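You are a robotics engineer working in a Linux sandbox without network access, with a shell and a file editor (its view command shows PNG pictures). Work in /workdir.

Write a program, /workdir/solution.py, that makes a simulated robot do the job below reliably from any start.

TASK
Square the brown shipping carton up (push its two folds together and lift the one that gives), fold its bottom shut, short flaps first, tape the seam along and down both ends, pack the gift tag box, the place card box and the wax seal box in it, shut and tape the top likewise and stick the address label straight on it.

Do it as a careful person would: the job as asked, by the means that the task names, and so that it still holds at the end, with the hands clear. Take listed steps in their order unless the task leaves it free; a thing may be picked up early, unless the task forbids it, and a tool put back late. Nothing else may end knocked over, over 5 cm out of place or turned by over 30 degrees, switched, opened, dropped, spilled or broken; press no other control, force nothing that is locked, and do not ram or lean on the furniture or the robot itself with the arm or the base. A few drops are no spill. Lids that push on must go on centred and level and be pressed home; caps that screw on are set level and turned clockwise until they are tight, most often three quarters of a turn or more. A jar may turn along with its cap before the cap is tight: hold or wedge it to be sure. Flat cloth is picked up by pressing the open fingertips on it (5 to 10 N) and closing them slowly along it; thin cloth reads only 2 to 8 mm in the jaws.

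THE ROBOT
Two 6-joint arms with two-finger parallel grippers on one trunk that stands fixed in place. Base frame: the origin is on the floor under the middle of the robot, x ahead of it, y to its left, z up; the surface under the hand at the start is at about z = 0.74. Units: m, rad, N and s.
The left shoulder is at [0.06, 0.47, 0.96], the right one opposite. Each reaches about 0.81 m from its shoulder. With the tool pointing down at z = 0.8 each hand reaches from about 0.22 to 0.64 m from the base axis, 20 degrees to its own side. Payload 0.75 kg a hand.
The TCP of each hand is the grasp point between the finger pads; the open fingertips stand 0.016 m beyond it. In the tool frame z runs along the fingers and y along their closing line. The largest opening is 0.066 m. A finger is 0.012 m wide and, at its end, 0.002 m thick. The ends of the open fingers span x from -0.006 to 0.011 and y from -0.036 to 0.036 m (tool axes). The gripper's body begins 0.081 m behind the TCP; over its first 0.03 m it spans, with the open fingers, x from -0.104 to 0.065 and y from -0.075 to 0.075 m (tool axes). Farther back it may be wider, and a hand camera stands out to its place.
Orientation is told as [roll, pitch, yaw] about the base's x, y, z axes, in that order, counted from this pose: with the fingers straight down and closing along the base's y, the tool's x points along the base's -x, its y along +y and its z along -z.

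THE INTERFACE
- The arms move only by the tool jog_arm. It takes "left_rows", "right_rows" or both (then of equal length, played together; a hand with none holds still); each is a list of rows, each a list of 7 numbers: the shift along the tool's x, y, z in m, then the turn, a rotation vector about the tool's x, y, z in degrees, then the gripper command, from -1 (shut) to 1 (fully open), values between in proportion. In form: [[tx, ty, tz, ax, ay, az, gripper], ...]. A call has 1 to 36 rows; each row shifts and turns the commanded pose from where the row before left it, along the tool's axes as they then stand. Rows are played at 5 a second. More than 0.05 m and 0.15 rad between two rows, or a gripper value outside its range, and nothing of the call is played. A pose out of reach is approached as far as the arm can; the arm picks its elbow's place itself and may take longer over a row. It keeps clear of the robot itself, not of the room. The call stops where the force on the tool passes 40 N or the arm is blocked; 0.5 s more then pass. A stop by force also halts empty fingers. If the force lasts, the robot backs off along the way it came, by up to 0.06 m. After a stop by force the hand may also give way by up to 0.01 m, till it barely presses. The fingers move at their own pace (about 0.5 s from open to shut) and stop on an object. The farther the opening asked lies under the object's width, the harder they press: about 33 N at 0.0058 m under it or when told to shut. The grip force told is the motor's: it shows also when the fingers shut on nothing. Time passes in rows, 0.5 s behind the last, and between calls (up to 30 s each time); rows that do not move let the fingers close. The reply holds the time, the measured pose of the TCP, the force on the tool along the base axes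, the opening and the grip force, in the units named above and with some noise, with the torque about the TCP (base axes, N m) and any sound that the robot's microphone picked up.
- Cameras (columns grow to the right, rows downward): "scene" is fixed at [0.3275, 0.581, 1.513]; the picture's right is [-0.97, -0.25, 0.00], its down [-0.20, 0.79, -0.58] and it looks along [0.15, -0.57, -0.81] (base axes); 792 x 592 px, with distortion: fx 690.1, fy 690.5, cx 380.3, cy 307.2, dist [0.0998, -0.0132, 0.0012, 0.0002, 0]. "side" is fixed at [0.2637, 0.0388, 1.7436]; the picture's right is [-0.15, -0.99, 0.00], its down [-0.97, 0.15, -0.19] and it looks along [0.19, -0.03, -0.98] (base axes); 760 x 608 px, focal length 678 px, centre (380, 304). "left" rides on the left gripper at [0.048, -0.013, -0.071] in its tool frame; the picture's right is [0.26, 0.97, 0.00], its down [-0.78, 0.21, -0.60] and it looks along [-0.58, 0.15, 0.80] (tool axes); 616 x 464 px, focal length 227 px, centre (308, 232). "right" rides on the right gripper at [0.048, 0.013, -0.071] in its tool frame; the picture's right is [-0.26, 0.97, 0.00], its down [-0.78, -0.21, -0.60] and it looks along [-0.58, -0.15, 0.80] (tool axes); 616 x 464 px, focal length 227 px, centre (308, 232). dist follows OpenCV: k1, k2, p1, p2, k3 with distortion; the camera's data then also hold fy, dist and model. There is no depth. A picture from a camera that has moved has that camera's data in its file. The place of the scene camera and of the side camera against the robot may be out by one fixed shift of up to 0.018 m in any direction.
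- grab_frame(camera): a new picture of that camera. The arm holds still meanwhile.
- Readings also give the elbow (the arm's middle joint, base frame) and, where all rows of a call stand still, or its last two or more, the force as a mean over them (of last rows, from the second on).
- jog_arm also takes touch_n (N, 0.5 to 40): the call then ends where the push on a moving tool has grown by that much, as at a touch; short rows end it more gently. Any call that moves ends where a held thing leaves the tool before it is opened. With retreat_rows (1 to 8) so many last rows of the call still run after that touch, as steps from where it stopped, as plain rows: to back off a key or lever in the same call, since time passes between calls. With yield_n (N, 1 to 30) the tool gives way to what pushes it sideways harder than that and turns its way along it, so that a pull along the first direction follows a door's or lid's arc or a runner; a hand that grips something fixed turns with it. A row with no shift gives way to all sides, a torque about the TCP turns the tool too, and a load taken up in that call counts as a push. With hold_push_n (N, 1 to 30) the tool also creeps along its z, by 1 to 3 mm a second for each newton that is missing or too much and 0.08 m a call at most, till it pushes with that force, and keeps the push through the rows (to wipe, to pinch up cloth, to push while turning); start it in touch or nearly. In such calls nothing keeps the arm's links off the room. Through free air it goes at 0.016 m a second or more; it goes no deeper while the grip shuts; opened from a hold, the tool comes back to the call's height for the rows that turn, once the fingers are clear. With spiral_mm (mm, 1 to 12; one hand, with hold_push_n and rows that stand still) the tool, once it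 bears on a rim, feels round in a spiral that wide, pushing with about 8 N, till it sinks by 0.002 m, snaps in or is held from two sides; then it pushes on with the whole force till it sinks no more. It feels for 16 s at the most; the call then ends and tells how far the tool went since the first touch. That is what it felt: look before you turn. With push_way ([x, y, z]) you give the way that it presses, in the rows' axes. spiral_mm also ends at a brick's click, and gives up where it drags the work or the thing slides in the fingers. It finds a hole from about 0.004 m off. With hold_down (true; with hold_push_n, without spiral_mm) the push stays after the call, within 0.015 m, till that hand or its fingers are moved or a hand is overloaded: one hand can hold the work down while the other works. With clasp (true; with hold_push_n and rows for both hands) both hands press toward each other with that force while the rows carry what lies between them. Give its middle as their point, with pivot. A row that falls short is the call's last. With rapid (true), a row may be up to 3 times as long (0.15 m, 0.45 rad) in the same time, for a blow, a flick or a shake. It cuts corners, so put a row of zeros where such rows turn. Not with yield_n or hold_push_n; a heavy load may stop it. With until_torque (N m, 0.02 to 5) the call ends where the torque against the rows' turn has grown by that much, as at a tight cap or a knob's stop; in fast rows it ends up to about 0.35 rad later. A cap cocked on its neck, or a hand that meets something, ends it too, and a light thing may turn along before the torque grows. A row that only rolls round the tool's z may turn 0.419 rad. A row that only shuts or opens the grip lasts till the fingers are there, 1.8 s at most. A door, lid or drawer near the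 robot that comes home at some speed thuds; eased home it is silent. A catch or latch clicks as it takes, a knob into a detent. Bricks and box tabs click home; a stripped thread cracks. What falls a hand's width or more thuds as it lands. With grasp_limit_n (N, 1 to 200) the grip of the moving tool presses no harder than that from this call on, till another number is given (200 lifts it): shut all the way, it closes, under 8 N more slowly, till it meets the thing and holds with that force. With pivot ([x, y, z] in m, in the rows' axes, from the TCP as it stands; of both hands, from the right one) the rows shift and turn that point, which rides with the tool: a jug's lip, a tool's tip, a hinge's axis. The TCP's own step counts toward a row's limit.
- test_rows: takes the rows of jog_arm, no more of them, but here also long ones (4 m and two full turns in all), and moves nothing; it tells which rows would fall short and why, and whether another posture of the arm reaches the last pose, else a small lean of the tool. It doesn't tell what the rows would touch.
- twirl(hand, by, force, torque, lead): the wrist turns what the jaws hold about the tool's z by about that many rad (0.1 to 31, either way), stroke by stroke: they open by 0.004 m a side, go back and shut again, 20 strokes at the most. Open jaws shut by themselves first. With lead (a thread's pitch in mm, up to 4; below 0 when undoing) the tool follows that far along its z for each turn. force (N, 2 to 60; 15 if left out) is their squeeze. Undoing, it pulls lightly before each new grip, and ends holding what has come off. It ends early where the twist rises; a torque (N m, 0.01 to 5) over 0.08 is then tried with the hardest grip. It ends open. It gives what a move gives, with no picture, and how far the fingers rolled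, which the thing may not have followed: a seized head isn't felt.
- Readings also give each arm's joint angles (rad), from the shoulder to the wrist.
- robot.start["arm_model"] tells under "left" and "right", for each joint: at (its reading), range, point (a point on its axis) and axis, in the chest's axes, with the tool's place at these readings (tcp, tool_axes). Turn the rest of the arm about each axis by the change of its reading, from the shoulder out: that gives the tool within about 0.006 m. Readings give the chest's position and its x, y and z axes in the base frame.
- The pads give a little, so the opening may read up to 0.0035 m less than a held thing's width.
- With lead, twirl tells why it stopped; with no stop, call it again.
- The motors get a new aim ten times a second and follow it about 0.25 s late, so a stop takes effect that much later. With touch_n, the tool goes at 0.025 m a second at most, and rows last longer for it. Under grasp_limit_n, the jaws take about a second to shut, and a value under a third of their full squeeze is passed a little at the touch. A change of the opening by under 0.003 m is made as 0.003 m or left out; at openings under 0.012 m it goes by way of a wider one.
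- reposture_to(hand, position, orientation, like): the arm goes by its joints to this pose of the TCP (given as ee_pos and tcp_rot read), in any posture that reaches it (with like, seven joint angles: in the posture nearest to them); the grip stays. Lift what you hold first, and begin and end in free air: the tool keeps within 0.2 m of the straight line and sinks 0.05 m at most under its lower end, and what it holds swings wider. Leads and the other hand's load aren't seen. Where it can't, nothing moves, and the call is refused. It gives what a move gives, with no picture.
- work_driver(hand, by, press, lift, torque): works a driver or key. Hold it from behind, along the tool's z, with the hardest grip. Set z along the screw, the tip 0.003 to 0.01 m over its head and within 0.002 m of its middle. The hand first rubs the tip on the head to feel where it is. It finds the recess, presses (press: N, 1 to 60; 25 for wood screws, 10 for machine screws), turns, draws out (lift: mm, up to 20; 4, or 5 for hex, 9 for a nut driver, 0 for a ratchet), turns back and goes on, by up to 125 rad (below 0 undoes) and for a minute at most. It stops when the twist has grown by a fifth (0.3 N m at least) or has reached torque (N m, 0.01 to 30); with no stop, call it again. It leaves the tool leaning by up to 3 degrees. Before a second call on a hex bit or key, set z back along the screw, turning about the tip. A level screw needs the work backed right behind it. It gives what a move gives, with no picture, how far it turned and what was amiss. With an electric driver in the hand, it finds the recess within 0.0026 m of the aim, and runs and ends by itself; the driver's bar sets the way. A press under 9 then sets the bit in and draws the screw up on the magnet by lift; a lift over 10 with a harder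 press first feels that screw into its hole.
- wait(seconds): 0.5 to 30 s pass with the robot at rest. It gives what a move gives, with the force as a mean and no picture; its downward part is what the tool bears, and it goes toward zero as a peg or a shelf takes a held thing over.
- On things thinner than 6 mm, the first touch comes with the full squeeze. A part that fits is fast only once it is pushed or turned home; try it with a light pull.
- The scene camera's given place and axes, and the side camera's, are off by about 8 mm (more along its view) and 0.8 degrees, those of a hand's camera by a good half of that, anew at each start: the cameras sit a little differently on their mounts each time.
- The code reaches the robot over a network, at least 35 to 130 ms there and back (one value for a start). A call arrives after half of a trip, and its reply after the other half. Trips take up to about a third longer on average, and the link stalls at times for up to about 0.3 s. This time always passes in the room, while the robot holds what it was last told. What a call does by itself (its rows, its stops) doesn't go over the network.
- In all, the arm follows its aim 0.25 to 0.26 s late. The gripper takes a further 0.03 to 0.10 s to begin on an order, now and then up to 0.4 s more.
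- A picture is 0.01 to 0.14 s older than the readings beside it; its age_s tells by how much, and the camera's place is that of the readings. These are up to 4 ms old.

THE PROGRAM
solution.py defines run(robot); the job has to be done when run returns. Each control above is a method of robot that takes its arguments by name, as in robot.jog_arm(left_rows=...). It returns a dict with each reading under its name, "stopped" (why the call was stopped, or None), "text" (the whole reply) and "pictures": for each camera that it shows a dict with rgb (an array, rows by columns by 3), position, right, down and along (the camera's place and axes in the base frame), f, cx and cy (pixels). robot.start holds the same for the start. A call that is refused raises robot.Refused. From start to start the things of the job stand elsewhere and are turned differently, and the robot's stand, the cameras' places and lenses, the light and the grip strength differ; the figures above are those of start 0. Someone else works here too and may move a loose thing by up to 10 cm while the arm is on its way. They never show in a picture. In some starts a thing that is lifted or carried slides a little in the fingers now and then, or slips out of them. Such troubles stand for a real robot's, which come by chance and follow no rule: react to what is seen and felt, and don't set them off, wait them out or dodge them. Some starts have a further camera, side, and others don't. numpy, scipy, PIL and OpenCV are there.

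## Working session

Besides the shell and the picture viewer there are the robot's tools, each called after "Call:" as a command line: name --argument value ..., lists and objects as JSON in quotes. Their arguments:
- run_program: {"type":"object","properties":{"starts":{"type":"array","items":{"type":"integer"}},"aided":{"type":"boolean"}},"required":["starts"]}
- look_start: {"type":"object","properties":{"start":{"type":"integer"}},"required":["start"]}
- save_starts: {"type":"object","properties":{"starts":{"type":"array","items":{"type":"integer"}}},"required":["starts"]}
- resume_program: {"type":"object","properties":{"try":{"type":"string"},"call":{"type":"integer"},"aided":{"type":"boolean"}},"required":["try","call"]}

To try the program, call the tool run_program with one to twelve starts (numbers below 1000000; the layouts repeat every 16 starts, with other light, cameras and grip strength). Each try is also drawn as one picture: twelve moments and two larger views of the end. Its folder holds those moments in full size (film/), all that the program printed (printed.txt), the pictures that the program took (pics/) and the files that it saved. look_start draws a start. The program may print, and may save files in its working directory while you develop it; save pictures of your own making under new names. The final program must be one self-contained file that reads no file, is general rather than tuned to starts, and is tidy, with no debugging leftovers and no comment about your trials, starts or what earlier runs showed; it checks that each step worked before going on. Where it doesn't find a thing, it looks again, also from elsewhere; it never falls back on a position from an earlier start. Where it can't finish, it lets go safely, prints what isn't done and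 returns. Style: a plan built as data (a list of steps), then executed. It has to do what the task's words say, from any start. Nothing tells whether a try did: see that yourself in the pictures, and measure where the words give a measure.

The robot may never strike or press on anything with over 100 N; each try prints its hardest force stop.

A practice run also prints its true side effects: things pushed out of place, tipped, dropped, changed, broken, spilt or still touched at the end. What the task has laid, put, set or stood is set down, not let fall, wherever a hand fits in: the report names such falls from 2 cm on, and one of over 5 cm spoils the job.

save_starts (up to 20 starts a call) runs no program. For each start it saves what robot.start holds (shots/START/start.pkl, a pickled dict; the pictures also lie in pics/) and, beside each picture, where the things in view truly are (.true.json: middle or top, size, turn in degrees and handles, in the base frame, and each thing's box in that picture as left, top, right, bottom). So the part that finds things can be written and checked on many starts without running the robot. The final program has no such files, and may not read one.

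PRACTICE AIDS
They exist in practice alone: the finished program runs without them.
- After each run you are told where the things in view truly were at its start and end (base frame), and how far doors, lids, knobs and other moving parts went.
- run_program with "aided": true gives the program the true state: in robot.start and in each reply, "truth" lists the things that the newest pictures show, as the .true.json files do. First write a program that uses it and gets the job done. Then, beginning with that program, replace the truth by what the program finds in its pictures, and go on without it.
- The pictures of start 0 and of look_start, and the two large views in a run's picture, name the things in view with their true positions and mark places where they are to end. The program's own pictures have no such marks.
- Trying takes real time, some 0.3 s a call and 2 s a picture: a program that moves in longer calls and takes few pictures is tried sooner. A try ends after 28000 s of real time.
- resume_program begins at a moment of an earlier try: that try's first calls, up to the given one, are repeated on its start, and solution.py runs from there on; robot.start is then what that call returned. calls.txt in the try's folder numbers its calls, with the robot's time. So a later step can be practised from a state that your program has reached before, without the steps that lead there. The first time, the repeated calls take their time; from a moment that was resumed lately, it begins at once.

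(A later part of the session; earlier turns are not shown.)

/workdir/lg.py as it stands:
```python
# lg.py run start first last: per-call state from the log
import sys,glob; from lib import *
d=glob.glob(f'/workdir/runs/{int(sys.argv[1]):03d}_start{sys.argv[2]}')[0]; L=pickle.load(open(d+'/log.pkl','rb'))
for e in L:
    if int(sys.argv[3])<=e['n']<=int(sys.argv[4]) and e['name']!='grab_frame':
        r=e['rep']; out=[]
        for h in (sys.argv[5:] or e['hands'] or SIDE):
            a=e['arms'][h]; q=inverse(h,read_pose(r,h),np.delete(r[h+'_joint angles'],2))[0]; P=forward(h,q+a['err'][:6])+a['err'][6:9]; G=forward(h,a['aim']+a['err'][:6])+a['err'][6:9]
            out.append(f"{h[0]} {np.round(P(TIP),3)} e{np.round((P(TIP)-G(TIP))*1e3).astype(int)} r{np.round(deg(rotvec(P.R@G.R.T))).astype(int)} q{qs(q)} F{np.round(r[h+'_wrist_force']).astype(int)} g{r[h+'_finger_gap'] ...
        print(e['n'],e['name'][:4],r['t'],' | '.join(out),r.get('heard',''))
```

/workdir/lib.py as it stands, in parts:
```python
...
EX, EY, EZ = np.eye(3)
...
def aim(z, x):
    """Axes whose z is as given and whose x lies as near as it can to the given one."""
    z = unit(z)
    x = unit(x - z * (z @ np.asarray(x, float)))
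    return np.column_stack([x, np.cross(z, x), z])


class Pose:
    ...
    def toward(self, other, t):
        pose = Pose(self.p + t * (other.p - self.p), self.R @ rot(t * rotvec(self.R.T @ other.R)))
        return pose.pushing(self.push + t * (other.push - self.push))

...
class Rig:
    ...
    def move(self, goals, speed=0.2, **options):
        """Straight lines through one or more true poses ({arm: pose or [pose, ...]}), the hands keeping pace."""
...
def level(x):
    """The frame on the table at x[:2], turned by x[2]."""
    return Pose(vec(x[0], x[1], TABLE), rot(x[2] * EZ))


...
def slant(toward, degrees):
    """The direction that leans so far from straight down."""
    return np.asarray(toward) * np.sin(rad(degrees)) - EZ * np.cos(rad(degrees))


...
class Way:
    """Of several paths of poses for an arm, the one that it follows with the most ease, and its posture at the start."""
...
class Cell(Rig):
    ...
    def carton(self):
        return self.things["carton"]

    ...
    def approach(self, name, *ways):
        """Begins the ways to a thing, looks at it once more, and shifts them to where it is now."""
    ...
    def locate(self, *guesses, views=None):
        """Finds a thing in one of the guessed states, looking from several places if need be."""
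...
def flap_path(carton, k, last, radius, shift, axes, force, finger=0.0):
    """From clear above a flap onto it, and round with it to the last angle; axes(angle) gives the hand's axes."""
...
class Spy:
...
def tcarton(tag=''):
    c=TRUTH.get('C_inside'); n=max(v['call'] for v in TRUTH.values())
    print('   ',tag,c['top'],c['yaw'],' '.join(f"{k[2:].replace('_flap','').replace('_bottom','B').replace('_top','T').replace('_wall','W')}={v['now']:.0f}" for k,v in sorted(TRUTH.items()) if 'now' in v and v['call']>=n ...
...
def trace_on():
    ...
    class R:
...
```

```bash
cd /workdir; cat runs/095_start96/out.txt | cut -c1-170; python3 - <<'E'
import pickle
last=None
for e in pickle.load(open('/workdir/runs/095_start96/log.pkl','rb')):
    v=[t['now'] if 'back' not in t['name'] else 180-t['now'] for t in e['rep'].get('truth',[]) if t['name'].endswith('wall') and 'now' in t]
    if v and (last is None or abs(v[0]-last)>0.2): last=v[0]; print(e['n'],round(last,1),end='; ')
E
echo; python3 lg.py 95 96 106 150 | cut -c1-230
```

```text
--- 5 fold the bottom's short flaps [call 106 t=139.3]
[113]   spot upturned [0.3983 0.0731] [-69.6  85.2  -0.5   0.1   2.8   0.8] s=0.71 d=[-1.  7.]
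[121]   spot upturned [0.3634 0.0917] [-32.2  58.2  -1.4   1.1   0.3   1.5] s=0.67 d=[-35.  19.]
[121] TROUBLE the short flaps have not stayed folded @fold_short_flaps:1871
[126]   spot upturned [0.3632 0.0919] [-32.1  57.9  -1.5   0.9   0.3   1.6] s=0.76 d=[-0.  0.]
[126]   best_site [0.385 0.052] -70 gain 200.9
[133]   spot upturned [0.3634 0.0921] [-32.   57.3  -2.8   1.6   0.4   0.7] s=0.55 d=[0. 0.]
[144]   spot upturned [0.3945 0.0536] [-64.   83.2  -1.4   1.   -0.2   1.4] s=0.68 d=[9. 2.]
[144]   best_site [0.399 0.066] -70 gain 2.1
[151]   spot upturned [0.3945 0.0538] [-64.   83.4  -1.3   0.3   1.    0.7] s=0.64 d=[0. 0.]
[162]   spot upturned [0.4001 0.065 ] [-69.5  87.4  -1.6   0.8   0.3   2. ] s=0.75 d=[ 1. -1.]
[162]   best_site [0.399 0.066] -70 gain 0.1
[169]   spot upturned [0.4002 0.0652] [-69.3  87.2  -1.3   0.5   0.7   1.2] s=0.69 d=[0. 0.]
[180]   spot upturned [0.4008 0.0659] [-69.3  88.3  -1.4   0.3  -0.3   1.7] s=0.72 d=[ 2. -0.]
[187]   spot upturned [0.4008 0.0656] [-69.5  88.5  -1.3   0.2  -0.4   1.7] s=0.68 d=[-0. -0.]
[195]   spot upturned [0.377 0.079] [-28.7  56.5  -1.6   1.2   0.7   1.7] s=0.70 d=[-24.  13.]
[195] TROUBLE the short flaps have not stayed folded @fold_short_flaps:1871
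107 85.5; 114 27.5; 115 27.1; 116 45.7; 117 58.2; 135 84.4; 136 84.7; 137 84.2; 138 83.6; 153 88.7; 154 91.1; 155 90.5; 156 87.9; 172 89.8; 173 90.0; 174 88.7; 188 27.1; 189 26.7; 190 45.2; 191 56.3; 
107 jog_ 142.7 l [0.354 0.198 0.987] e[ 3 -2 -6] r[1 1 0] q[ 33 -10 127  53  34 -77] F[1 0 4] g0.0 | r [ 0.446 -0.066  0.995] e[-2  1  2] r[1 0 0] q[ 27  28  74  52  77 -97] F[-9 -5  0] g0.0 
108 jog_ 143.7 l [0.357 0.187 0.947] e[ 3 -1 -6] r[1 1 0] q[ 35  -4 130  65  29 -90] F[2 0 4] g0.0 | r [ 0.441 -0.054  0.955] e[-3  2  2] r[1 0 0] q[  29   31   77   53   73 -101] F[1 0 4] g0.0 
109 jog_ 144.5 l [0.352 0.186 0.955] e[-3 -2  2] r[-1  0 -1] q[ 35  -6 131  67  29 -93] F[ 7 -6 -2] g0.0 | r [ 0.444 -0.055  0.953] e[0 1 0] r[0 0 0] q[  29   31   77   52   72 -100] F[-11  -6   1] g0.0 
114 jog_ 147.9 l [0.383 0.123 0.913] e[ 4 -4 13] r[-1 -1  0] q[ 43  10 112  36  27 -58] F[-8  9 15] g0.0 | r [0.423 0.019 0.905] e[ 5 -1  5] r[1 0 0] q[ 41  38  67  39  65 -85] F[-8 -8  9] g0.0 
115 wait 151.4 l [0.383 0.124 0.904] e[ 4 -2  5] r[0 0 0] q[ 43  11 112  36  27 -58] F[-2  3  9] g0.0 | r [0.424 0.02  0.905] e[6 0 5] r[ 1 -1  0] q[ 41  39  67  39  65 -85] F[-3 -3 10] g0.0 
116 jog_ 153.2 l [0.369 0.146 0.979] e[-2 -1  2] r[0 0 0] q[ 41   0 112  31  36 -51] F[ 2 -1 -6] g0.0 | r [0.426 0.    0.973] e[ 1  1 -5] r[0 0 0] q[ 38  34  63  40  74 -83] F[ 3  2 -5] g0.0 
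117 jog_ 156.3 l [0.236 0.264 1.048] e[ 0  0 -2] r[1 1 0] q[ 56 -29 120  -4  67   5] F[0 0 2] g0.0 | r [ 0.267 -0.138  1.046] e[ 1  1 -4] r[0 0 0] q[ 57 -15 109   0  62  -4] F[1 0 3] g0.0 
122 jog_ 161.4 l [0.208 0.282 1.052] e[-2  0  2] r[0 0 0] q[ 60 -36 124  -5  69   7] F[ 4 -5  3] g0.0 | r [ 0.243 -0.128  1.049] e[-1  0 -1] r[0 0 0] q[ 61 -16 109   0  62  -3] F[3 7 4] g0.0 
127 jog_ 169.7 l [0.272 0.143 1.059] e[0 1 2] r[ 0  1 -1] q[ 62  13  70  -6 102 117] F[-4  9 -5] g29.1 | r [0.436 0.012 1.048] e[1 3 0] r[1 0 1] q[ 50  23  62   4  62 -12] F[-9 -9 -5] g29.1 
128 jog_ 170.4 l [0.27  0.143 1.019] e[-2  1  3] r[0 0 0] q[ 62  12  79  -6  94 118] F[  6 -11   3] g29.1 | r [0.436 0.011 1.007] e[ 1  2 -1] r[0 0 0] q[ 50  24  70   4  55 -12] F[2 4 3] g29.1 
129 jog_ 171.2 l [0.271 0.142 1.016] e[-1  0 -1] r[0 0 0] q[ 62  12  80  -6  93 118] F[  5 -10   2] g29.1 | r [0.435 0.008 1.004] e[-1 -1 -4] r[0 0 0] q[ 50  23  70   4  55 -12] F[ 9 11  1] g29.1 
134 jog_ 175.4 l [0.276 0.149 0.954] e[ 1  1 -3] r[0 0 0] q[ 61  13  90  -6  81 118] F[0 0 4] g29.1 | r [0.451 0.035 0.958] e[-2  0  1] r[0 0 0] q[ 51  31  67   4  51 -11] F[-7 -9  0] g29.1 
135 jog_ 176.7 l [0.275 0.149 0.953] e[ 1  1 -4] r[0 0 0] q[ 61  13  91  -6  81 118] F[ 0 -2  5] g2.2 | r [0.453 0.035 0.959] e[0 0 2] r[0 0 0] q[ 50  31  67   4  50 -12] F[-3 -5  2] g2.2 
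136 jog_ 181.5 l [0.353 0.151 0.956] e[ 4  0 -1] r[0 0 0] q[53 18 82 -8 79 72] F[-6  8 -2] g2.2 | r [ 0.422 -0.049  0.958] e[ 1 -2  1] r[0 0 0] q[ 56  18  89 -25  50  45] F[ 7 10  1] g2.2 
137 jog_ 182.3 l [0.35  0.15  0.955] e[ 1 -1 -2] r[0 0 0] q[53 19 82 -7 80 72] F[-4  6 -3] g2.2 | r [ 0.421 -0.048  0.958] e[ 0 -1  1] r[0 0 0] q[ 56  17  89 -25  49  46] F[7 9 1] g2.2 
138 jog_ 183.6 l [0.349 0.149 0.955] e[ 0 -2 -2] r[0 0 0] q[53 19 82 -7 79 72] F[-2  3 -2] g23.2 | r [ 0.421 -0.049  0.957] e[-1 -1  0] r[0 0 0] q[ 56  17  89 -25  49  46] F[6 9 0] g23.2 
139 jog_ 184.8 l [0.344 0.146 1.015] e[-1 -1 -1] r[0 0 0] q[54 17 72 -7 91 72] F[ 2 -2 -4] g23.2 | r [ 0.388 -0.057  1.006] e[-3  0 -2] r[0 0 0] q[ 59  11  89 -24  57  45] F[ 1  2 -4] g23.2 
140 jog_ 187.8 l [0.231 0.247 1.052] e[-1 -3  2] r[-1  0  0] q[ 59 -28 119  -4  65   6] F[ 2 -6  3] g23.2 | r [ 0.251 -0.162  1.049] e[-1 -2 -1] r[0 0 0] q[ 56 -21 113   1  63  -4] F[4 7 2] g23.2 
145 jog_ 193.5 l [0.33  0.138 1.053] e[0 0 0] r[ 0  0 -1] q[ 63  17  68 -22  96  85] F[-4  9 -5] g29.4 | r [ 0.422 -0.052  1.051] e[ 0 -3 -2] r[0 0 1] q[ 52  22  61 -10  80  23] F[-7 -9 -5] g29.4 
146 jog_ 194.5 l [0.331 0.138 1.01 ] e[ 1  0 -3] r[0 0 0] q[ 63  17  76 -22  88  88] F[  6 -11   2] g29.4 | r [ 0.422 -0.051  1.01 ] e[ 0 -1 -3] r[0 0 0] q[ 52  22  68 -10  73  25] F[10 12  3] g29.4 
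147 jog_ 195.2 l [0.331 0.138 1.015] e[0 0 2] r[0 0 0] q[ 63  17  76 -22  89  88] F[ 1 -1 -4] g29.4 | r [ 0.423 -0.051  1.014] e[ 1 -2  0] r[0 0 0] q[ 52  21  69 -10  72  25] F[ 4  5 -2] g29.4 
```

```bash
cd /workdir; grep -A4 "^--- 5" runs/086_start96/out.txt | cut -c1-150; python3 lg.py 86 96 92 104 | cut -c1-230; python3 lg.py 95 96 180 190 | cut -c1-230; for d in runs/093_start* runs/086_start*; do echo -n "${d:5} "; grep -A3 "^--- 5" $d/out.txt | grep spot | head -2 | cut -c1-80 | awk '{printf "%s | ", $0}' | sed 's/spot upturned//g; s/  */ /g'; echo; done
```

```text
--- 5 fold the bottom's short flaps [call 95 t=140.9]
[101]   spot upturned [0.3902 0.0795] [-69.6  87.6  -0.3   0.5   1.1   0.1] s=0.73 d=[ 0. -0.]
[108]   spot upturned [0.3852 0.076 ] [-69.6  87.8  -0.2  56.    0.5  57. ] s=0.69 d=[-5. -3.]
--- 6 fold the bottom's long flaps [call 108 t=158.1]
[114]   spot upturned [0.3854 0.0761] [-69.2  87.5  -1.1  56.4   2.   54.9] s=0.81 d=[0. 0.]
92 jog_ 140.9 l [0.231 0.268 1.055] e[ 4 -3  5] r[0 0 0] q[ 58 -32 121  -5  67   7] F[ 4 -5  2] g39.5 | r [ 0.258 -0.135  1.052] e[-2  0  2] r[0 0 0] q[ 59 -16 108   0  63  -2] F[5 7 3] g0.0 
96 jog_ 144.9 l [0.347 0.21  0.988] e[ 5 -2 -5] r[1 0 0] q[ 32 -14 131  53  34 -78] F[0 1 4] g0.0 | r [ 0.439 -0.052  0.996] e[0 1 2] r[0 0 0] q[ 30  28  73  51  76 -94] F[-10  -5  -1] g0.0 
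97 jog_ 145.9 l [0.35  0.199 0.949] e[ 5 -2 -5] r[1 0 0] q[ 34  -8 134  66  29 -92] F[1 2 3] g0.0 | r [ 0.433 -0.04   0.955] e[-2  1  2] r[0 0 0] q[ 32  30  77  53  71 -99] F[1 0 3] g0.0 
98 jog_ 146.6 l [0.343 0.2   0.955] e[-2 -1  2] r[0 0 0] q[ 34 -10 135  67  29 -92] F[ 7 -5 -1] g0.0 | r [ 0.434 -0.039  0.954] e[-1  2  1] r[0 0 0] q[ 32  31  77  52  71 -99] F[-9 -6 -1] g0.0 
102 jog_ 149.7 l [0.373 0.134 0.902] e[4 2 2] r[0 0 1] q[ 44   9 117  36  25 -58] F[-4  5  5] g0.0 | r [0.418 0.022 0.901] e[ 7 -5  1] r[ 0  0 -1] q[ 42  38  67  38  64 -84] F[-7 -8  6] g0.0 
103 wait 153.3 l [0.373 0.134 0.902] e[4 2 2] r[0 0 1] q[ 44   9 117  36  25 -58] F[-4  5  6] g0.0 | r [0.419 0.022 0.901] e[ 7 -5  1] r[ 0  0 -1] q[ 42  38  67  38  64 -84] F[-7 -7  5] g0.0 
104 jog_ 155.0 l [0.359 0.152 0.981] e[-2 -1  3] r[0 0 0] q[ 42  -3 116  30  35 -51] F[ 2 -2 -5] g0.0 | r [0.419 0.008 0.974] e[ 0  2 -4] r[0 0 0] q[ 40  33  63  39  73 -82] F[ 1  3 -5] g0.0 
181 jog_ 230.4 l [0.353 0.2   0.992] e[ 0  3 -2] r[0 0 0] q[ 33 -11 128  53  33 -77] F[0 0 3] g0.0 | r [ 0.447 -0.071  0.993] e[-3 -5  0] r[0 0 0] q[ 27  28  73  51  78 -97] F[-10  -4  -2] g0.0 
182 jog_ 231.3 l [0.358 0.189 0.954] e[2 3 0] r[0 0 1] q[ 35  -6 130  65  28 -89] F[0 0 4] g0.0 | r [ 0.444 -0.06   0.953] e[-2 -4  0] r[0 0 0] q[  28   31   77   52   73 -101] F[1 0 4] g0.0 
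183 jog_ 232.1 l [0.355 0.186 0.952] e[-1  0 -2] r[0 0 0] q[ 35  -5 130  66  28 -90] F[ 0 -1  3] g0.0 | r [ 0.445 -0.055  0.952] e[-1  1 -1] r[0 0 0] q[  29   32   75   52   73 -100] F[-8 -6  1] g0.0 
188 jog_ 237.0 l [0.379 0.114 0.905] e[-1 -4  5] r[-1  0  0] q[ 45  12 112  35  26 -56] F[-7  7 11] g0.0 | r [0.426 0.013 0.905] e[4 0 5] r[ 1  0 -1] q[ 40  38  67  39  65 -86] F[-6 -6 10] g0.0 
189 wait 240.6 l [0.379 0.113 0.905] e[-1 -5  5] r[-1  0  0] q[ 45  12 111  35  26 -56] F[-6  6 10] g0.0 | r [0.426 0.013 0.905] e[4 0 5] r[ 1  0 -1] q[ 40  38  67  39  65 -86] F[-4 -3  9] g0.0 
190 jog_ 242.3 l [0.369 0.136 0.98 ] e[-3 -2  3] r[ 0  0 -1] q[ 43   1 111  30  35 -50] F[ 1 -1 -5] g0.0 | r [ 0.431 -0.005  0.974] e[ 1  2 -4] r[0 0 0] q[ 37  34  63  39  75 -83] F[ 3  2 -5] g0.0 
093_start100 [135] [0.3899 0.0715] [-70.3 90.1 -1. 0.3 2.1 2. ] s=0. | [143] [0.3848 0.0712] [-70.1 88.9 -1.1 57.3 0.6 55.7] s=0. | 
093_start101 [113] [0.3856 0.0591] [-74.1 88.3 -0.4 0.7 1.6 1.5] s=0. | [121] [0.3816 0.0572] [-74.3 88.5 -0.3 55.8 -0. 57.3] s=0. | 
093_start103 [101] [0.3801 0.058 ] [-75.3 88.9 -0.2 0.5 -0.5 0.6] s=0. | [108] [0.3759 0.0568] [-74.8 88.4 -0.3 58.4 -1.4 57.3] s=0. | 
093_start104 [192] [0.336 0.0139] [-102.7 89.3 -1.3 1.7 1.9 0.3 | [199] [0.3322 0.0179] [-102.7 87.4 -0.7 57. 2.9 56.7 | 
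093_start106 [125] [0.3993 0.0678] [-70.8 88.9 0.5 0.4 1. 1.9] s=0. | [133] [0.3961 0.0624] [-70.2 88.9 -0.9 57.3 0.3 58.3] s=0. | 
093_start107 [125] [0.4058 0.069 ] [-90.2 88.6 -0.3 -0.3 0.7 1.9] s=0. | [132] [0.4029 0.0695] [-89.9 88.5 -1.7 58.8 1.1 57.9] s=0. | 
093_start109 [154] [0.4024 0.0663] [-70.2 90.5 1.1 -0.3 3.4 2. ] s=0. | [161] [0.3992 0.0623] [-69.7 89.4 1.3 58.8 1.6 57. ] s=0. | 
093_start110 [116] [0.3821 0.0568] [-75.3 89.1 0.3 0.2 -0.2 0.5] s=0. | [123] [0.3797 0.0549] [-75.3 89.1 -0.7 56.5 -0.5 57.2] s=0. | 
093_start38 [118] [0.3891 0.0407] [-75.4 89. 0.2 0.8 -0.9 0.6] s=0. | [126] [0.3845 0.0381] [-75.8 89.3 -0.8 57.1 -0.5 56.4] s=0. | 
093_start96 [113] [0.3983 0.0729] [-69.6 85.2 -0.5 0.3 2.7 0.9] s=0. | [121] [0.3603 0.0951] [-31.9 59.2 -1.3 1. 0.1 1.3] s=0. | 
093_start97 [141] [0.481 0.1102] [-82.1 89.7 -1.5 -0.5 2.4 0.7] s=0. | [152] [0.4557 0.0768] [-88.1 88.4 -3.3 0.6 5.2 3. ] s=0. | 
093_start99 [141] [0.3853 0.0542] [-74.3 89.5 -0.1 0.3 0.1 2. ] s=0. | [149] [0.381 0.0536] [-74.7 89.3 -0.1 56.4 -1.2 57.6] s=0. | 
086_start100 [125] [0.3973 0.0549] [-75.8 89.6 0.7 -0.8 1.4 0.8] s=0. | [132] [0.3913 0.0547] [-75.2 87.5 -0. 59.8 0.5 57. ] s=0. | 
086_start101 [117] [0.3905 0.0544] [-75.1 88.5 -0. 0.5 2.1 1.4] s=0. | [124] [0.3867 0.0517] [-74.7 88. -0.4 57.6 3.6 58.4] s=0. | 
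086_start102 [101] [0.3811 0.0271] [-79. 89.4 -0.7 0.2 2.1 1.9] s=0. | [108] [0.3778 0.0275] [-78.8 88.7 -1.1 54. 0.7 66.9] s=0. | 
086_start103 [101] [0.3984 0.0589] [-75.1 89.9 0.2 0.6 -2. 0.7] s=0. | [108] [0.3963 0.0583] [-74.8 88.5 0.1 57.4 -1.9 62.4] s=0. | 
086_start104 [129] [0.3365 0.0144] [-103.1 88.9 0.8 1.9 1.9 0.4 | [136] [0.3349 0.0172] [-103.3 88.5 -1.2 57. 1.9 56.7 | 
086_start106 [112] [0.3858 0.0792] [-70.4 88.6 1.2 -1.2 1.1 2.1] s=0. | [119] [0.3838 0.0742] [-70. 88.8 -0.9 57. -0.2 57.7] s=0. | 
086_start108 [101] [0.3913 0.0561] [-75.1 89.6 1.1 -0.5 -0.7 0.9] s=0. | [108] [0.3911 0.0546] [-75.9 90.5 -1.6 57. 0.5 55.6] s=0. | 
086_start109 [154] [0.3949 0.0822] [-69.7 89.7 3.6 -0. 1.9 1.9] s=0. | [161] [0.3926 0.0794] [-69.1 88.5 0.8 57.3 1.2 57. ] s=0. | 
086_start96 [101] [0.3902 0.0795] [-69.6 87.6 -0.3 0.5 1.1 0.1] s=0. | [108] [0.3852 0.076 ] [-69.6 87.8 -0.2 56. 0.5 57. ] s=0. | 
086_start97 [126] [0.4726 0.1168] [-89.7 88.9 -0.2 -1. 1. 0. ] s=0. | [133] [0.4686 0.116 ] [-89.2 87.2 -0. 55.3 2.1 57. ] s=0. | 
086_start98 [121] [0.4265 0.0828] [-84.8 90.3 1. -0.3 1.8 0.9] s=0. | [128] [0.4241 0.0802] [-84.7 90.2 -0.8 57. 1.5 57.4] s=0. | 
086_start99 [111] [0.3892 0.0563] [-74.7 88.6 -0.6 0.2 -0.3 -0.1] s=0. | [118] [0.3855 0.0557] [-74.7 89.3 -0.5 55.8 -1.5 57. ] s=0. | 
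```

```bash
cd /workdir; cat > e96.py <<'E'
RESUME=(93,106,96)
def main(cell):
    trace_on(); carton=cell.locate(cell.carton)
    def sp(carton,arm):
        inward=arm.side*carton.u
        return flap_path(carton,2+arm.side,100,0.05,0*carton.w,lambda a: aim(slant(inward,78-0.4*a),-inward),5)
    cell.left.grip=cell.right.grip=-1.0
    ways=[Way(arm,[sp(carton,arm)]) for arm in (cell.left,cell.right)]; print([w.ease for w in ways])
    cell.approach('carton',*ways)
    for k in range(2,len(ways[0].path)):
        for t in ((0.5,1) if 2<k<6 else (1,)):
            cell.move({w.arm:w.path[k-1].toward(w.path[k],t) for w in ways},0.1)
            print(k,t,*[f"{a.hand[0]} miss {np.round(carton.level.R.T@a.miss*1e3)} F {np.round(carton.level.R.T@a.force)}" for a in cell.arms.values()]); tcarton()
        if TRUTH['C_left_wall']['now']<70: break
    cell.move({w.arm:[w.arm.goal+(0.06*EZ-0.02*w.arm.side*carton.u)] for w in ways},0.1)
E
./mk e96.py
```

```text
(no output)
```

Call:
resume_program --try "runs/093_start96" --call 106 --aided true

```text
start 96: the program ran to its end; ended at 155 s after 20 calls; force stops 0; side effects: none; picture: runs/096_start96/film.png
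truly, at the start (base frame, m): brown shipping carton middle [0.437, 0.088, 0.742], turned -69.0 degrees; gift tag box middle [0.472, -0.373, 0.764], turned 73.0 degrees; brown shipping carton inside top [0.4, 0.073, 0.818], turned -69.0 degrees; place card box middle [0.523, -0.237, 0.763], turned 73.0 degrees; wax seal box middle [0.574, -0.328, 0.766], turned 73.0 degrees; address label middle [0.373, 0.365, 0.815], turned -90.0 degrees; brown shipping carton left bottom flap middle [0.351, 0.086, 0.748], turned to 0.0 degrees (shut 90.0, open 0.0); brown shipping carton left wall middle [0.426, 0.116, 0.748], turned to 2.0 degrees (shut 90.0, open 0.0); brown shipping carton front bottom flap middle [0.358, 0.057, 0.742], turned to 0.0 degrees (shut 90.0, open 0.0); brown shipping carton back bottom flap middle [0.413, -0.083, 0.751], turned to 0.0 degrees (shut 90.0, open 0.0); brown shipping carton left top flap middle [0.5, 0.145, 0.748], turned to 0.0 degrees (shut 90.0, open 0.0); brown shipping carton front top flap middle [0.515, 0.118, 0.742], turned to 0.0 degrees (shut 90.0, open 0.0); label feeder middle [0.418, 0.366, 0.777], turned -90.0 degrees; brown shipping carton back wall middle [0.491, -0.052, 0.751], turned to 178.0 degrees (shut 90.0, open 0.0); order board middle [0.522, -0.31, 0.744], turned 73.0 degrees; brown shipping carton back top flap middle [0.569, -0.022, 0.751], turned to 0.0 degrees (shut 90.0, open 0.0)
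truly, at the end (base frame, m): brown shipping carton middle [0.346, -0.003, 0.861], turned -40.0 degrees; gift tag box middle [0.472, -0.373, 0.764], turned 73.0 degrees; brown shipping carton inside top [0.394, 0.056, 0.901], turned -40.0 degrees; place card box middle [0.523, -0.237, 0.763], turned 73.0 degrees; wax seal box middle [0.574, -0.328, 0.766], turned 73.0 degrees; address label middle [0.373, 0.365, 0.815], turned -90.0 degrees; brown shipping carton left bottom flap middle [0.332, 0.101, 0.941], turned to 1.3 degrees (shut 90.0, open 0.0); brown shipping carton right bottom flap middle [0.494, -0.035, 0.941], turned to 1.3 degrees (shut 90.0, open 0.0); brown shipping carton front bottom flap middle [0.345, -0.004, 0.945], turned to -1.3 degrees (shut 90.0, open 0.0); brown shipping carton back bottom flap middle [0.481, 0.07, 0.945], turned to -0.9 degrees (shut 90.0, open 0.0); brown shipping carton left wall middle [0.331, 0.102, 0.861], turned to 67.1 degrees (shut 90.0, open 0.0); brown shipping carton right wall middle [0.495, -0.035, 0.861], turned to 67.1 degrees (shut 90.0, open 0.0); brown shipping carton back wall middle [0.481, 0.069, 0.861], turned to 112.9 degrees (shut 90.0, open 0.0); brown shipping carton left top flap middle [0.331, 0.102, 0.782], turned to 0.0 degrees (shut 90.0, open 0.0); brown shipping carton right top flap middle [0.495, -0.035, 0.782], turned to -0.0 degrees (shut 90.0, open 0.0); brown shipping carton front top flap middle [0.346, -0.002, 0.778], turned to 1.0 degrees (shut 90.0, open 0.0)
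truly, parts that move: brown shipping carton left bottom flap turns from 90 (shut) to 0 (open) degrees: 0 at the start, 0 to 9.9 on the way, 1.3 at the end; brown shipping carton left wall turns from 90 (shut) to 0 (open) degrees: 2 at the start, 2 to 85.5 on the way, 67.1 at the end; brown shipping carton front bottom flap turns from 90 (shut) to 0 (open) degrees: 0 at the start, -1.3 to 0 on the way, -1.3 at the end; brown shipping carton back bottom flap turns from 90 (shut) to 0 (open) degrees: 0 at the start, -0.9 to 1.3 on the way, -0.9 at the end; brown shipping carton left top flap turns from 90 (shut) to 0 (open) degrees: 0 at the start, 0 to 0 on the way, 0 at the end; brown shipping carton front top flap turns from 90 (shut) to 0 (open) degrees: 0 at the start, 0 to 1.4 on the way, 1 at the end; brown shipping carton back wall turns from 90 (shut) to 0 (open) degrees: 178 at the start, 94.5 to 178 on the way, 112.9 at the end; brown shipping carton back top flap turns from 90 (shut) to 0 (open) degrees: 0 at the start, 0 to 0 on the way, 0 at the end
```

```bash
cd /workdir; cat runs/096_start96/out.txt | cut -c1-200
```

```text
[111]   spot upturned [0.3983 0.0732] [-69.5  85.2  -0.6   0.1   3.    0.9] s=0.75 d=[-1.  7.]
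[np.float64(0.28509543736726317), np.float64(0.28303452633547865)]
[120]   spot upturned [0.3983 0.073 ] [-69.5  85.1  -0.5  -0.    2.7   0.7] s=0.76 d=[-0. -0.]
2 1 l miss [ 2.  1. -1.] F [-7. -3.  2.] r miss [-2. -1.  1.] F [  2. -10.   2.]
     [0.387, 0.053, 0.901] -70.0 backB=1 backW=94 frontB=-0 frontT=1 leftB=2 leftT=0 leftW=86 rightB=2 rightT=-0 rightW=86
3 0.5 l miss [1. 2. 2.] F [-2.  1. -7.] r miss [ 3.  3. -2.] F [ 2.  2. -7.]
     [0.389, 0.052, 0.903] -69.0 backB=1 backW=95 frontB=-0 frontT=1 leftB=5 leftT=0 leftW=85 rightB=5 rightT=-0 rightW=85
3 1 l miss [1. 1. 2.] F [-4. -0. -8.] r miss [ 6.  4. -1.] F [ 4.  2. -5.]
     [0.39, 0.052, 0.903] -69.0 backB=1 backW=95 frontB=-0 frontT=1 leftB=9 leftT=0 leftW=85 rightB=9 rightT=-0 rightW=85
4 0.5 l miss [2. 1. 3.] F [-3.  1. -7.] r miss [ 3.  3. -0.] F [ 3.  2. -5.]
     [0.398, 0.076, 0.901] -53.0 backB=-1 backW=110 frontB=-1 frontT=1 leftB=10 leftT=0 leftW=70 rightB=9 rightT=-0 rightW=70
4 1 l miss [ 3. -1.  2.] F [-1.  1. -7.] r miss [-4. -0.  0.] F [1. 2. 0.]
     [0.389, 0.09, 0.901] -40.0 backB=-1 backW=126 frontB=-1 frontT=1 leftB=3 leftT=0 leftW=54 rightB=2 rightT=-0 rightW=54
```

```bash
cd /workdir; wc -l src/*.py; cat dry.py | head -80; cat dr.sh; cat e.py; cat e_mix.py
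```

```text
   145 src/a_geo.py
   196 src/b_vis.py
   311 src/c_rig.py
   341 src/d_models.py
    37 src/e_shapes.py
   283 src/f_cell.py
   112 src/g_site.py
   136 src/h_square.py
    95 src/i_turn.py
   124 src/j_pack.py
   143 src/k_fold.py
   191 src/l_tape.py
   101 src/m_label.py
    51 src/y_plan.py
   173 src/z_dev.py
  2439 total
# kinematic dry run of the whole plan on saved layouts: arms reach their aim exactly, perception returns what is expected
import sys,os,io,pickle,time
import lib
from lib import *
from functools import partial
W=pickle.load(open(os.environ.get('W','/workdir/worlds16.pkl'),'rb')); START=pickle.load(open('/workdir/shots/15/start.pkl','rb'))
class Refused(Exception): pass
class Fake:
    start=START; Refused=Refused; t=0
    def rep(s):
        r=dict(stopped=None,text='',t=round(s.t,1),heard='')
        for h,a in s.cell.arms.items():
            p=forward(h,a.aim); r[h+'_ee_pos']=p.p; r[h+'_tcp_rot']=Rotation.from_matrix(p.R@DOWN).as_euler('xyz')
            r[h+'_joint angles']=np.insert(a.aim,2,0); r[h+'_finger_gap']=s.width; r[h+'_wrist_force']=[0,0,0]
        return r
    def jog_arm(s,**k): s.t+=0.6+0.2*len(k.get('left_rows') or k.get('right_rows')); return s.rep()
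    def wait(s,seconds): s.t+=seconds; return s.rep()
    def reposture_to(s,**k): return s.rep()
class Dry(Cell):
    def look(s,n): s.pics+=1
    def views(s,*n): s.pics+=len(n) or 4; return [0]
    def spot(s,views,guesses,within=0): return guesses[0],0.9
    def approach(s,name,*ways):
        if name in KINDS: s.robot.width=KINDS[name].width
        s.target=name; super().approach(name,*ways)
    def begin(s,*ways):
        s.free=True; super().begin(*ways); s.free=False
    def play(s,tracks,**o):
        n=max(len(t) for t in tracks.values()); fixed=s.obstacles('carton','board',s.target)
        for k in list(range(0,n,3))+[n-1]:
            qs={a:(tracks[a][min(k,len(tracks[a])-1)][0] if a in tracks else a.aim) for a in s.arms.values()}; B={a:arm_blocks(a,q) for a,q in qs.items()}
            for a in tracks:
                q=qs[a]; note(s,'q3'+a.hand[0],deg(q[2])); note(s,'lim',deg(min((q-Q_LOW).min(),(Q_HIGH-q).min()))); note(s,'table',1e3*clearance(B[a][8:12],s.table)); note(s,'body',1e3*clearance(B[a][:-1],fixed[:3])); note(s,'obst',1e3*clearance(B[a],fixed[3:]),lambda:who(a,B[a],{n:t.blocks() for n,t in s.things.items() if n not in('carton','board',s.target,a.carried)}|dict(leaf=fixed[3:4])))
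                if a.carried=='tape gun' and not s.taping: note(s,'guncart',1e3*clearance(B[a],s.carton.blocks()))
                if getattr(s,'free',0) and a.carried!='tape gun' and k>2: note(s,'touch',1e3*clearance(B[a],s.carton.blocks()),lambda:who(a,B[a],{f'c{j}':[b] for j,b in enumerate(s.carton.blocks())}))
            note(s,'arms',1e3*clearance(B[s.left],B[s.right]),lambda:who(s.left,B[s.left],{f'r{j}':[b] for j,b in enumerate(B[s.right])}))
        super().play(tracks,**o)
def who(a,B,T):
    n=min(T,key=lambda n:clearance(B,T[n])); return f'{a.hand[0]}{np.argmin([clearance([b],T[n]) for b in B])}/{n[:5]}'
def note(s,k,v,f=None):
    if k=='obst' and v<4 and f and f().startswith('l9/tape'): return
    if v<s.low.get(k,1e9):
        s.low[k]=v
        if v<WARN[k]:
            fr=sys._getframe(1)
            while fr.f_code.co_name in('play','glide','move','swing','stay','travel','begin','approach','settle','gl','watch','locate','sync','grip','pinch','release'): last=fr.f_code.co_name; fr=fr.f_back
            s.who[k]=f'[{f() if f else ""} {last}:{fr.f_lineno}]'
Carton.fitted=lambda s,*a:(s,0.9); Thing.fitted=lambda s,*a:(s,0.9)
lib.seen_inside=lambda *a:True; lib.tape_shares=lambda *a:(1,1,1); lib.agreement=lambda *a:np.ones(1)
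for f in ('slide',):
    def wrapd(f,g):
        def h(cell,*a,**k): cell.tags.append(f if f=='slide' else f'push{a[1]:.2f}'); return g(cell,*a,**k)
        return h
    setattr(lib,f,wrapd(f,getattr(lib,f)))
_gl=lib.gun_legs
def gl(c,a,h): r=_gl(c,a,h); note(CELL[0],'-askew',-r[1]*10); return r
lib.gun_legs=gl; CELL=[None]
_hw=lib.holder_way
def hw(c,legs):
    c.taping=True; w,p=_hw(c,legs); K=c.carton; d=K.x[:2]-shoulder('left')[:2]; T=w.arm.trace(w.path,w.q)
    passing=[b for q,_ in legs["over"][-3:]+legs["start"][::2] for b in arm_blocks(c.left,q)]
    c.tags.append(f'd{norm(d):.2f}a{deg(np.arctan2(d[1],d[0])-K.x[2]):.0f}k{-c.low["-askew"]/10:.1f} H{p}q3={deg(min(q[2] for q in T)):.0f}r{1e3*clearance(passing,arm_blocks(w.arm,T[-2])):.0f}'); return w,p
lib.holder_way=hw
Dry.taping=False
_rt=lib.run_tape
def rt(c):
    _rt(c); c.taping=False
lib.run_tape=rt
WARN=dict(guncart=5,touch=5,table=4,q3l=41,q3r=41,lim=6,body=3,obst=4,arms=0); WARN['-askew']=-15
_tl=lib.take_label
def tl(c):
    _tl(c); c.tags.append(f"L{c.label_hold}lay{lib.laying_way(c,*c.label_hold).choice}")
lib.take_label=tl
_pw=lib.peering_way
def pw(c,a):
    w=_pw(c,a); c.tags.append(f"P{w.choice}:{w.ease:.2f}"); return w
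lib.peering_way=pw
def dry(s,verbose):
    w=W[s]; robot=Fake(); robot.width=0; cell=robot.cell=CELL[0]=Dry(robot); cell.mat=w['mat']; cell.pics=0; cell.target=None
    for a in cell.arms.values(): a.aim=a.q=parked(a); a.command=forward(a.hand,a.aim)
(OMP_NUM_THREADS=1 python3 dry.py 0 1 2 3 4 5 6 7 > v/dry_a.txt 2>&1 &  OMP_NUM_THREADS=1 python3 dry.py 8 9 10 11 12 13 14 15 > v/dry_b.txt 2>&1; wait)
cat v/dry_a.txt v/dry_b.txt | python3 -c "
import sys,re
for l in sys.stdin:
    l=re.sub(r'\+P0:[.\d]+| -askew=\S+ \S+|H\(.*?\)q3=\d+','',l)
    print(l.split()[0],' | '.join(p.strip()[:130] for p in l.split('|') if 'tape_seam' in p or 'FAIL' in p or 'Error' in p or '=' in p and 'cpu' not in p))
" | cut -c1-330
def main(cell):
    trace_on(); runplan(cell,tries=3)
def main(cell):
    if int(abs(cell.robot.start['left_wrist_force'][0])*10+0.5)%3==0: cell.fixed.pop('side',None); print('NO SIDE')
    trace_on(); runplan(cell,tries=3)
```

```bash
cd /workdir; cat src/h_square.py
```

```text
# ---------------------------------------------------------------- squaring the carton up

SHEARS = (2, 20, 35, 50, 65, 85)
FIRST_BEND, LAST_BEND = 100, 139                        # the creases keep about 40 and 90 degrees of these


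def on_ledge(carton, forward, height):
    """The shut fingertips before the flat carton, where its lowest flap stands out from under the others."""
    return tips_at(carton.level((0.025, forward - 0.13, height)), aim(slant(carton.w, 43), -carton.u))


def on_lower_flap(carton):
    """The open fingertips on the lowest flap of the slanted carton."""
    R = aim(slant(carton.w, 53), -EZ)
    return Pose(carton.level((0, -0.107, CARD)) - R @ vec(0.008, 0, 0.016), R)


def at_fold(carton, angle):
    """The corner of the shut fingertips at the right fold, with the right wall lifted so far."""
    R, t, radius = aim(slant(-carton.u, 14 + 0.8 * angle), carton.u), rad(angle), np.interp(angle, (20, 60), (0.148, 0.139))
    return Pose(carton.level((0.106 + radius * np.cos(t), -0.023, radius * np.sin(t) - 0.002)) - R @ vec(-0.001, 0, 0.016), R)


def on_wall(carton, angle):
    """The shut fingertips on the right wall, lifted so far."""
    wall = carton.pose @ Pose(LENGTH / 2 * EX, rot(-rad(angle) * EY))
    return tips_at(wall((0.135, -0.028, -0.004)), aim(slant(-carton.u, min(60, 15 + 0.8 * angle)), carton.u))


def bending_costs(cell, carton, sites):
    pin = on_lower_flap(carton)
    hands = [(cell.left, pin), (cell.left, pin + (0.025 * EZ - 0.022 * carton.w)),
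             (cell.right, on_wall(carton, LAST_BEND)), (cell.right, on_wall(carton, 35) + 0.04 * carton.u)]
    return site_costs(cell, carton.sheared(38), sites, hands + rolling_hands(cell, carton.sheared(86)), carton.sheared(LAST_BEND).blocks())


def lifting_costs(cell, carton, sites):
    hands = [(cell.left, on_ledge(carton, 0, 0.005)), (cell.right, at_fold(carton, 2) + 0.008 * carton.u),
             (cell.right, at_fold(carton, 45)), (cell.right, on_wall(carton, FIRST_BEND)),
             (cell.right, flap_holds(cell, carton.sheared(38))[cell.right][0])]
    return site_costs(cell, carton, sites, hands, carton.sheared(FIRST_BEND + 6).blocks())


def on_flat(carton, arm):
    """The open fingertips on the flat carton, near the fold on the hand's side."""
    point = carton.level((0.085 - 0.125 * arm.side, -0.03, 0.007))
    return tips_at(point, aim(slant(outward(arm, point), 13), -outward(arm, point)))


def drag_flat(cell, carton, site):
    """Both hands press on the flat carton and draw it to a site."""
    ways = []
    for arm in (cell.left, cell.right):
        touch, arm.grip = on_flat(carton, arm), 0.5
        ways.append(Way(arm, [[touch + 0.09 * EZ, touch + 0.025 * EZ, touch + 0.003 * EZ, touch.pushing(-6 * EZ)]]))
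    cell.approach("carton", *ways)
    cell.move({way.arm: way.path[2:] for way in ways}, 0.04)
    slide(cell, [cell.left, cell.right], cell.carton, site, 3, 0.04)
    cell.move({way.arm: [way.arm.goal + 0.002 * EZ, way.arm.goal + 0.08 * EZ] for way in ways}, 0.1)
    return cell.locate(site)


def pin_ledge(cell, rise):
    """The left fingertips go in over the lowest flap and press on it; if they bear on top of the others, they try lower."""
    arm, carton = cell.left, cell.carton
    for height in (0.0075, 0.006, 0.0045):
        cell.move({arm: on_ledge(carton, 0, height) + rise}, 0.03)
        cell.settle(arm)
        cell.move({arm: [on_ledge(carton, 0.016, height) + rise, (on_ledge(carton, 0.016, 0.005) + rise).pushing(1.5 * carton.w - 13 * EZ)]}, 0.02)
        if arm.miss[2] < 0.004:
            return arm.goal
        cell.move({arm: [on_ledge(carton, forward, 0.017) + rise for forward in (0.016, -0.002)]}, 0.03)
    raise Trouble("the fingertips do not get onto the lowest flap")


def lift_fold(cell):
    """The left hand pins the lowest flap down; the right one pushes the right fold in, lifts it and bends the walls up."""
    left, right = cell.left, cell.right
    carton = cell.known("carton", *map(cell.carton.sheared, SHEARS))
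    if carton.shear > rad(14):
        return
    site, gain = best_site(cell, carton, [lifting_costs, holding(*((arm, on_flat(carton, arm)) for arm in (left, right)))], [bending_costs])
    if gain > 0.8 * DETOUR:
        carton = drag_flat(cell, carton, site)
    left.grip = right.grip = -1.0

    def touches(carton):
        return {left: on_ledge(carton, -0.001, 0.002), right: at_fold(carton, 1.7) + 0.009 * carton.u}

    cell.approach("carton", *(Way(arm, [[touch + 0.1 * EZ, touch + 0.02 * EZ, touch]]) for arm, touch in touches(carton).items()))
    carton = cell.carton
    cell.move({arm: [touch + 0.004 * EZ, touch.pushing(-4 * EZ)] for arm, touch in touches(carton).items()}, 0.03)
    rise = {arm: np.clip(arm.miss[2], -0.004, 0.004) * EZ for arm in (left, right)}
    cell.move({left: on_ledge(carton, 0, 0.006) + rise[left], right: (touches(carton)[right] + rise[right]).pushing(-2 * EZ)}, 0.03)
    pin = pin_ledge(cell, rise[left])

    def arc(carton, *angles):
        return [(at_fold(carton, angle) + rise[right]).pushing(-3 * carton.u) for angle in angles]

    cell.move({right: arc(carton, 2, 8, 18, 30)}, 0.04)
    lifted, support = cell.spot(cell.views(), [carton.sheared(28), carton], 0.03)
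    if support >= SEEN and lifted.shear > rad(14):
        carton = lifted
        cell.move({right: arc(carton, 36, 48, 60) + [on_wall(carton, angle).pushing(-2 * carton.u) for angle in range(70, FIRST_BEND + 1, 10)]}, 0.07)
        cell.call("wait", seconds=1)
        cell.move({right: [on_wall(carton, angle) for angle in (85, 70, 55, 40)]}, 0.1)
    else:
        cell.move({right: eased(arc(carton, 18, 8, 2))}, 0.05)
    cell.move({left: [pin + 0.003 * EZ, pin + (0.025 * EZ - 0.014 * carton.w), pin + (0.12 * EZ - 0.03 * carton.w)],
               right: [right.goal, right.goal + (0.03 * carton.u + 0.02 * EZ), right.goal + (0.04 * carton.u + 0.12 * EZ)]}, 0.12)
    if cell.locate(*map(carton.sheared, (35, 50, 20, 2))).shear < rad(14):
        raise Trouble("the carton is still flat")


def bend_square(cell):
    """The left hand holds the lower wall; the right one bends the others far over, so that they spring back to upright."""
    left, right = cell.left, cell.right
    lift_fold(cell)
    carton = cell.carton
    if carton.shear > rad(80):
        return
    carton = bring(cell, bending_costs)
    left.grip, right.grip = 1.0, -1.0
    u, w, pin = carton.u, carton.w, on_lower_flap(carton)
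    arc = [on_wall(carton, angle).pushing(-2 * u) for angle in np.linspace(deg(carton.shear), LAST_BEND, 11)]
    back = [on_wall(carton, angle) for angle in (120, 105, 90, 78)]
    hold = Way(left, [[pin + (0.14 * EZ - 0.05 * w), pin + (0.025 * EZ - 0.022 * w), pin + 0.008 * EZ, pin, pin.pushing(-10 * EZ)]])
    bend = Way(right, [[arc[0] + (0.05 * u + 0.12 * EZ), arc[0] + 0.04 * u] + arc + back + [back[-1] + (0.06 * u + 0.1 * EZ)]])
    cell.approach("carton", hold, bend)
    cell.move({left: hold.path[2:]}, 0.05)
    cell.move({right: bend.path[2:-5]}, 0.1)
    cell.call("wait", seconds=13)
    cell.move({right: bend.path[-5:-1]}, 0.1)
    cell.move({left: hold.path[3::-1], right: bend.path[-1]}, 0.12)
    if cell.locate(*map(cell.carton.sheared, SHEARS[::-1])).shear < rad(76):
        raise Trouble("the carton is not square")
```

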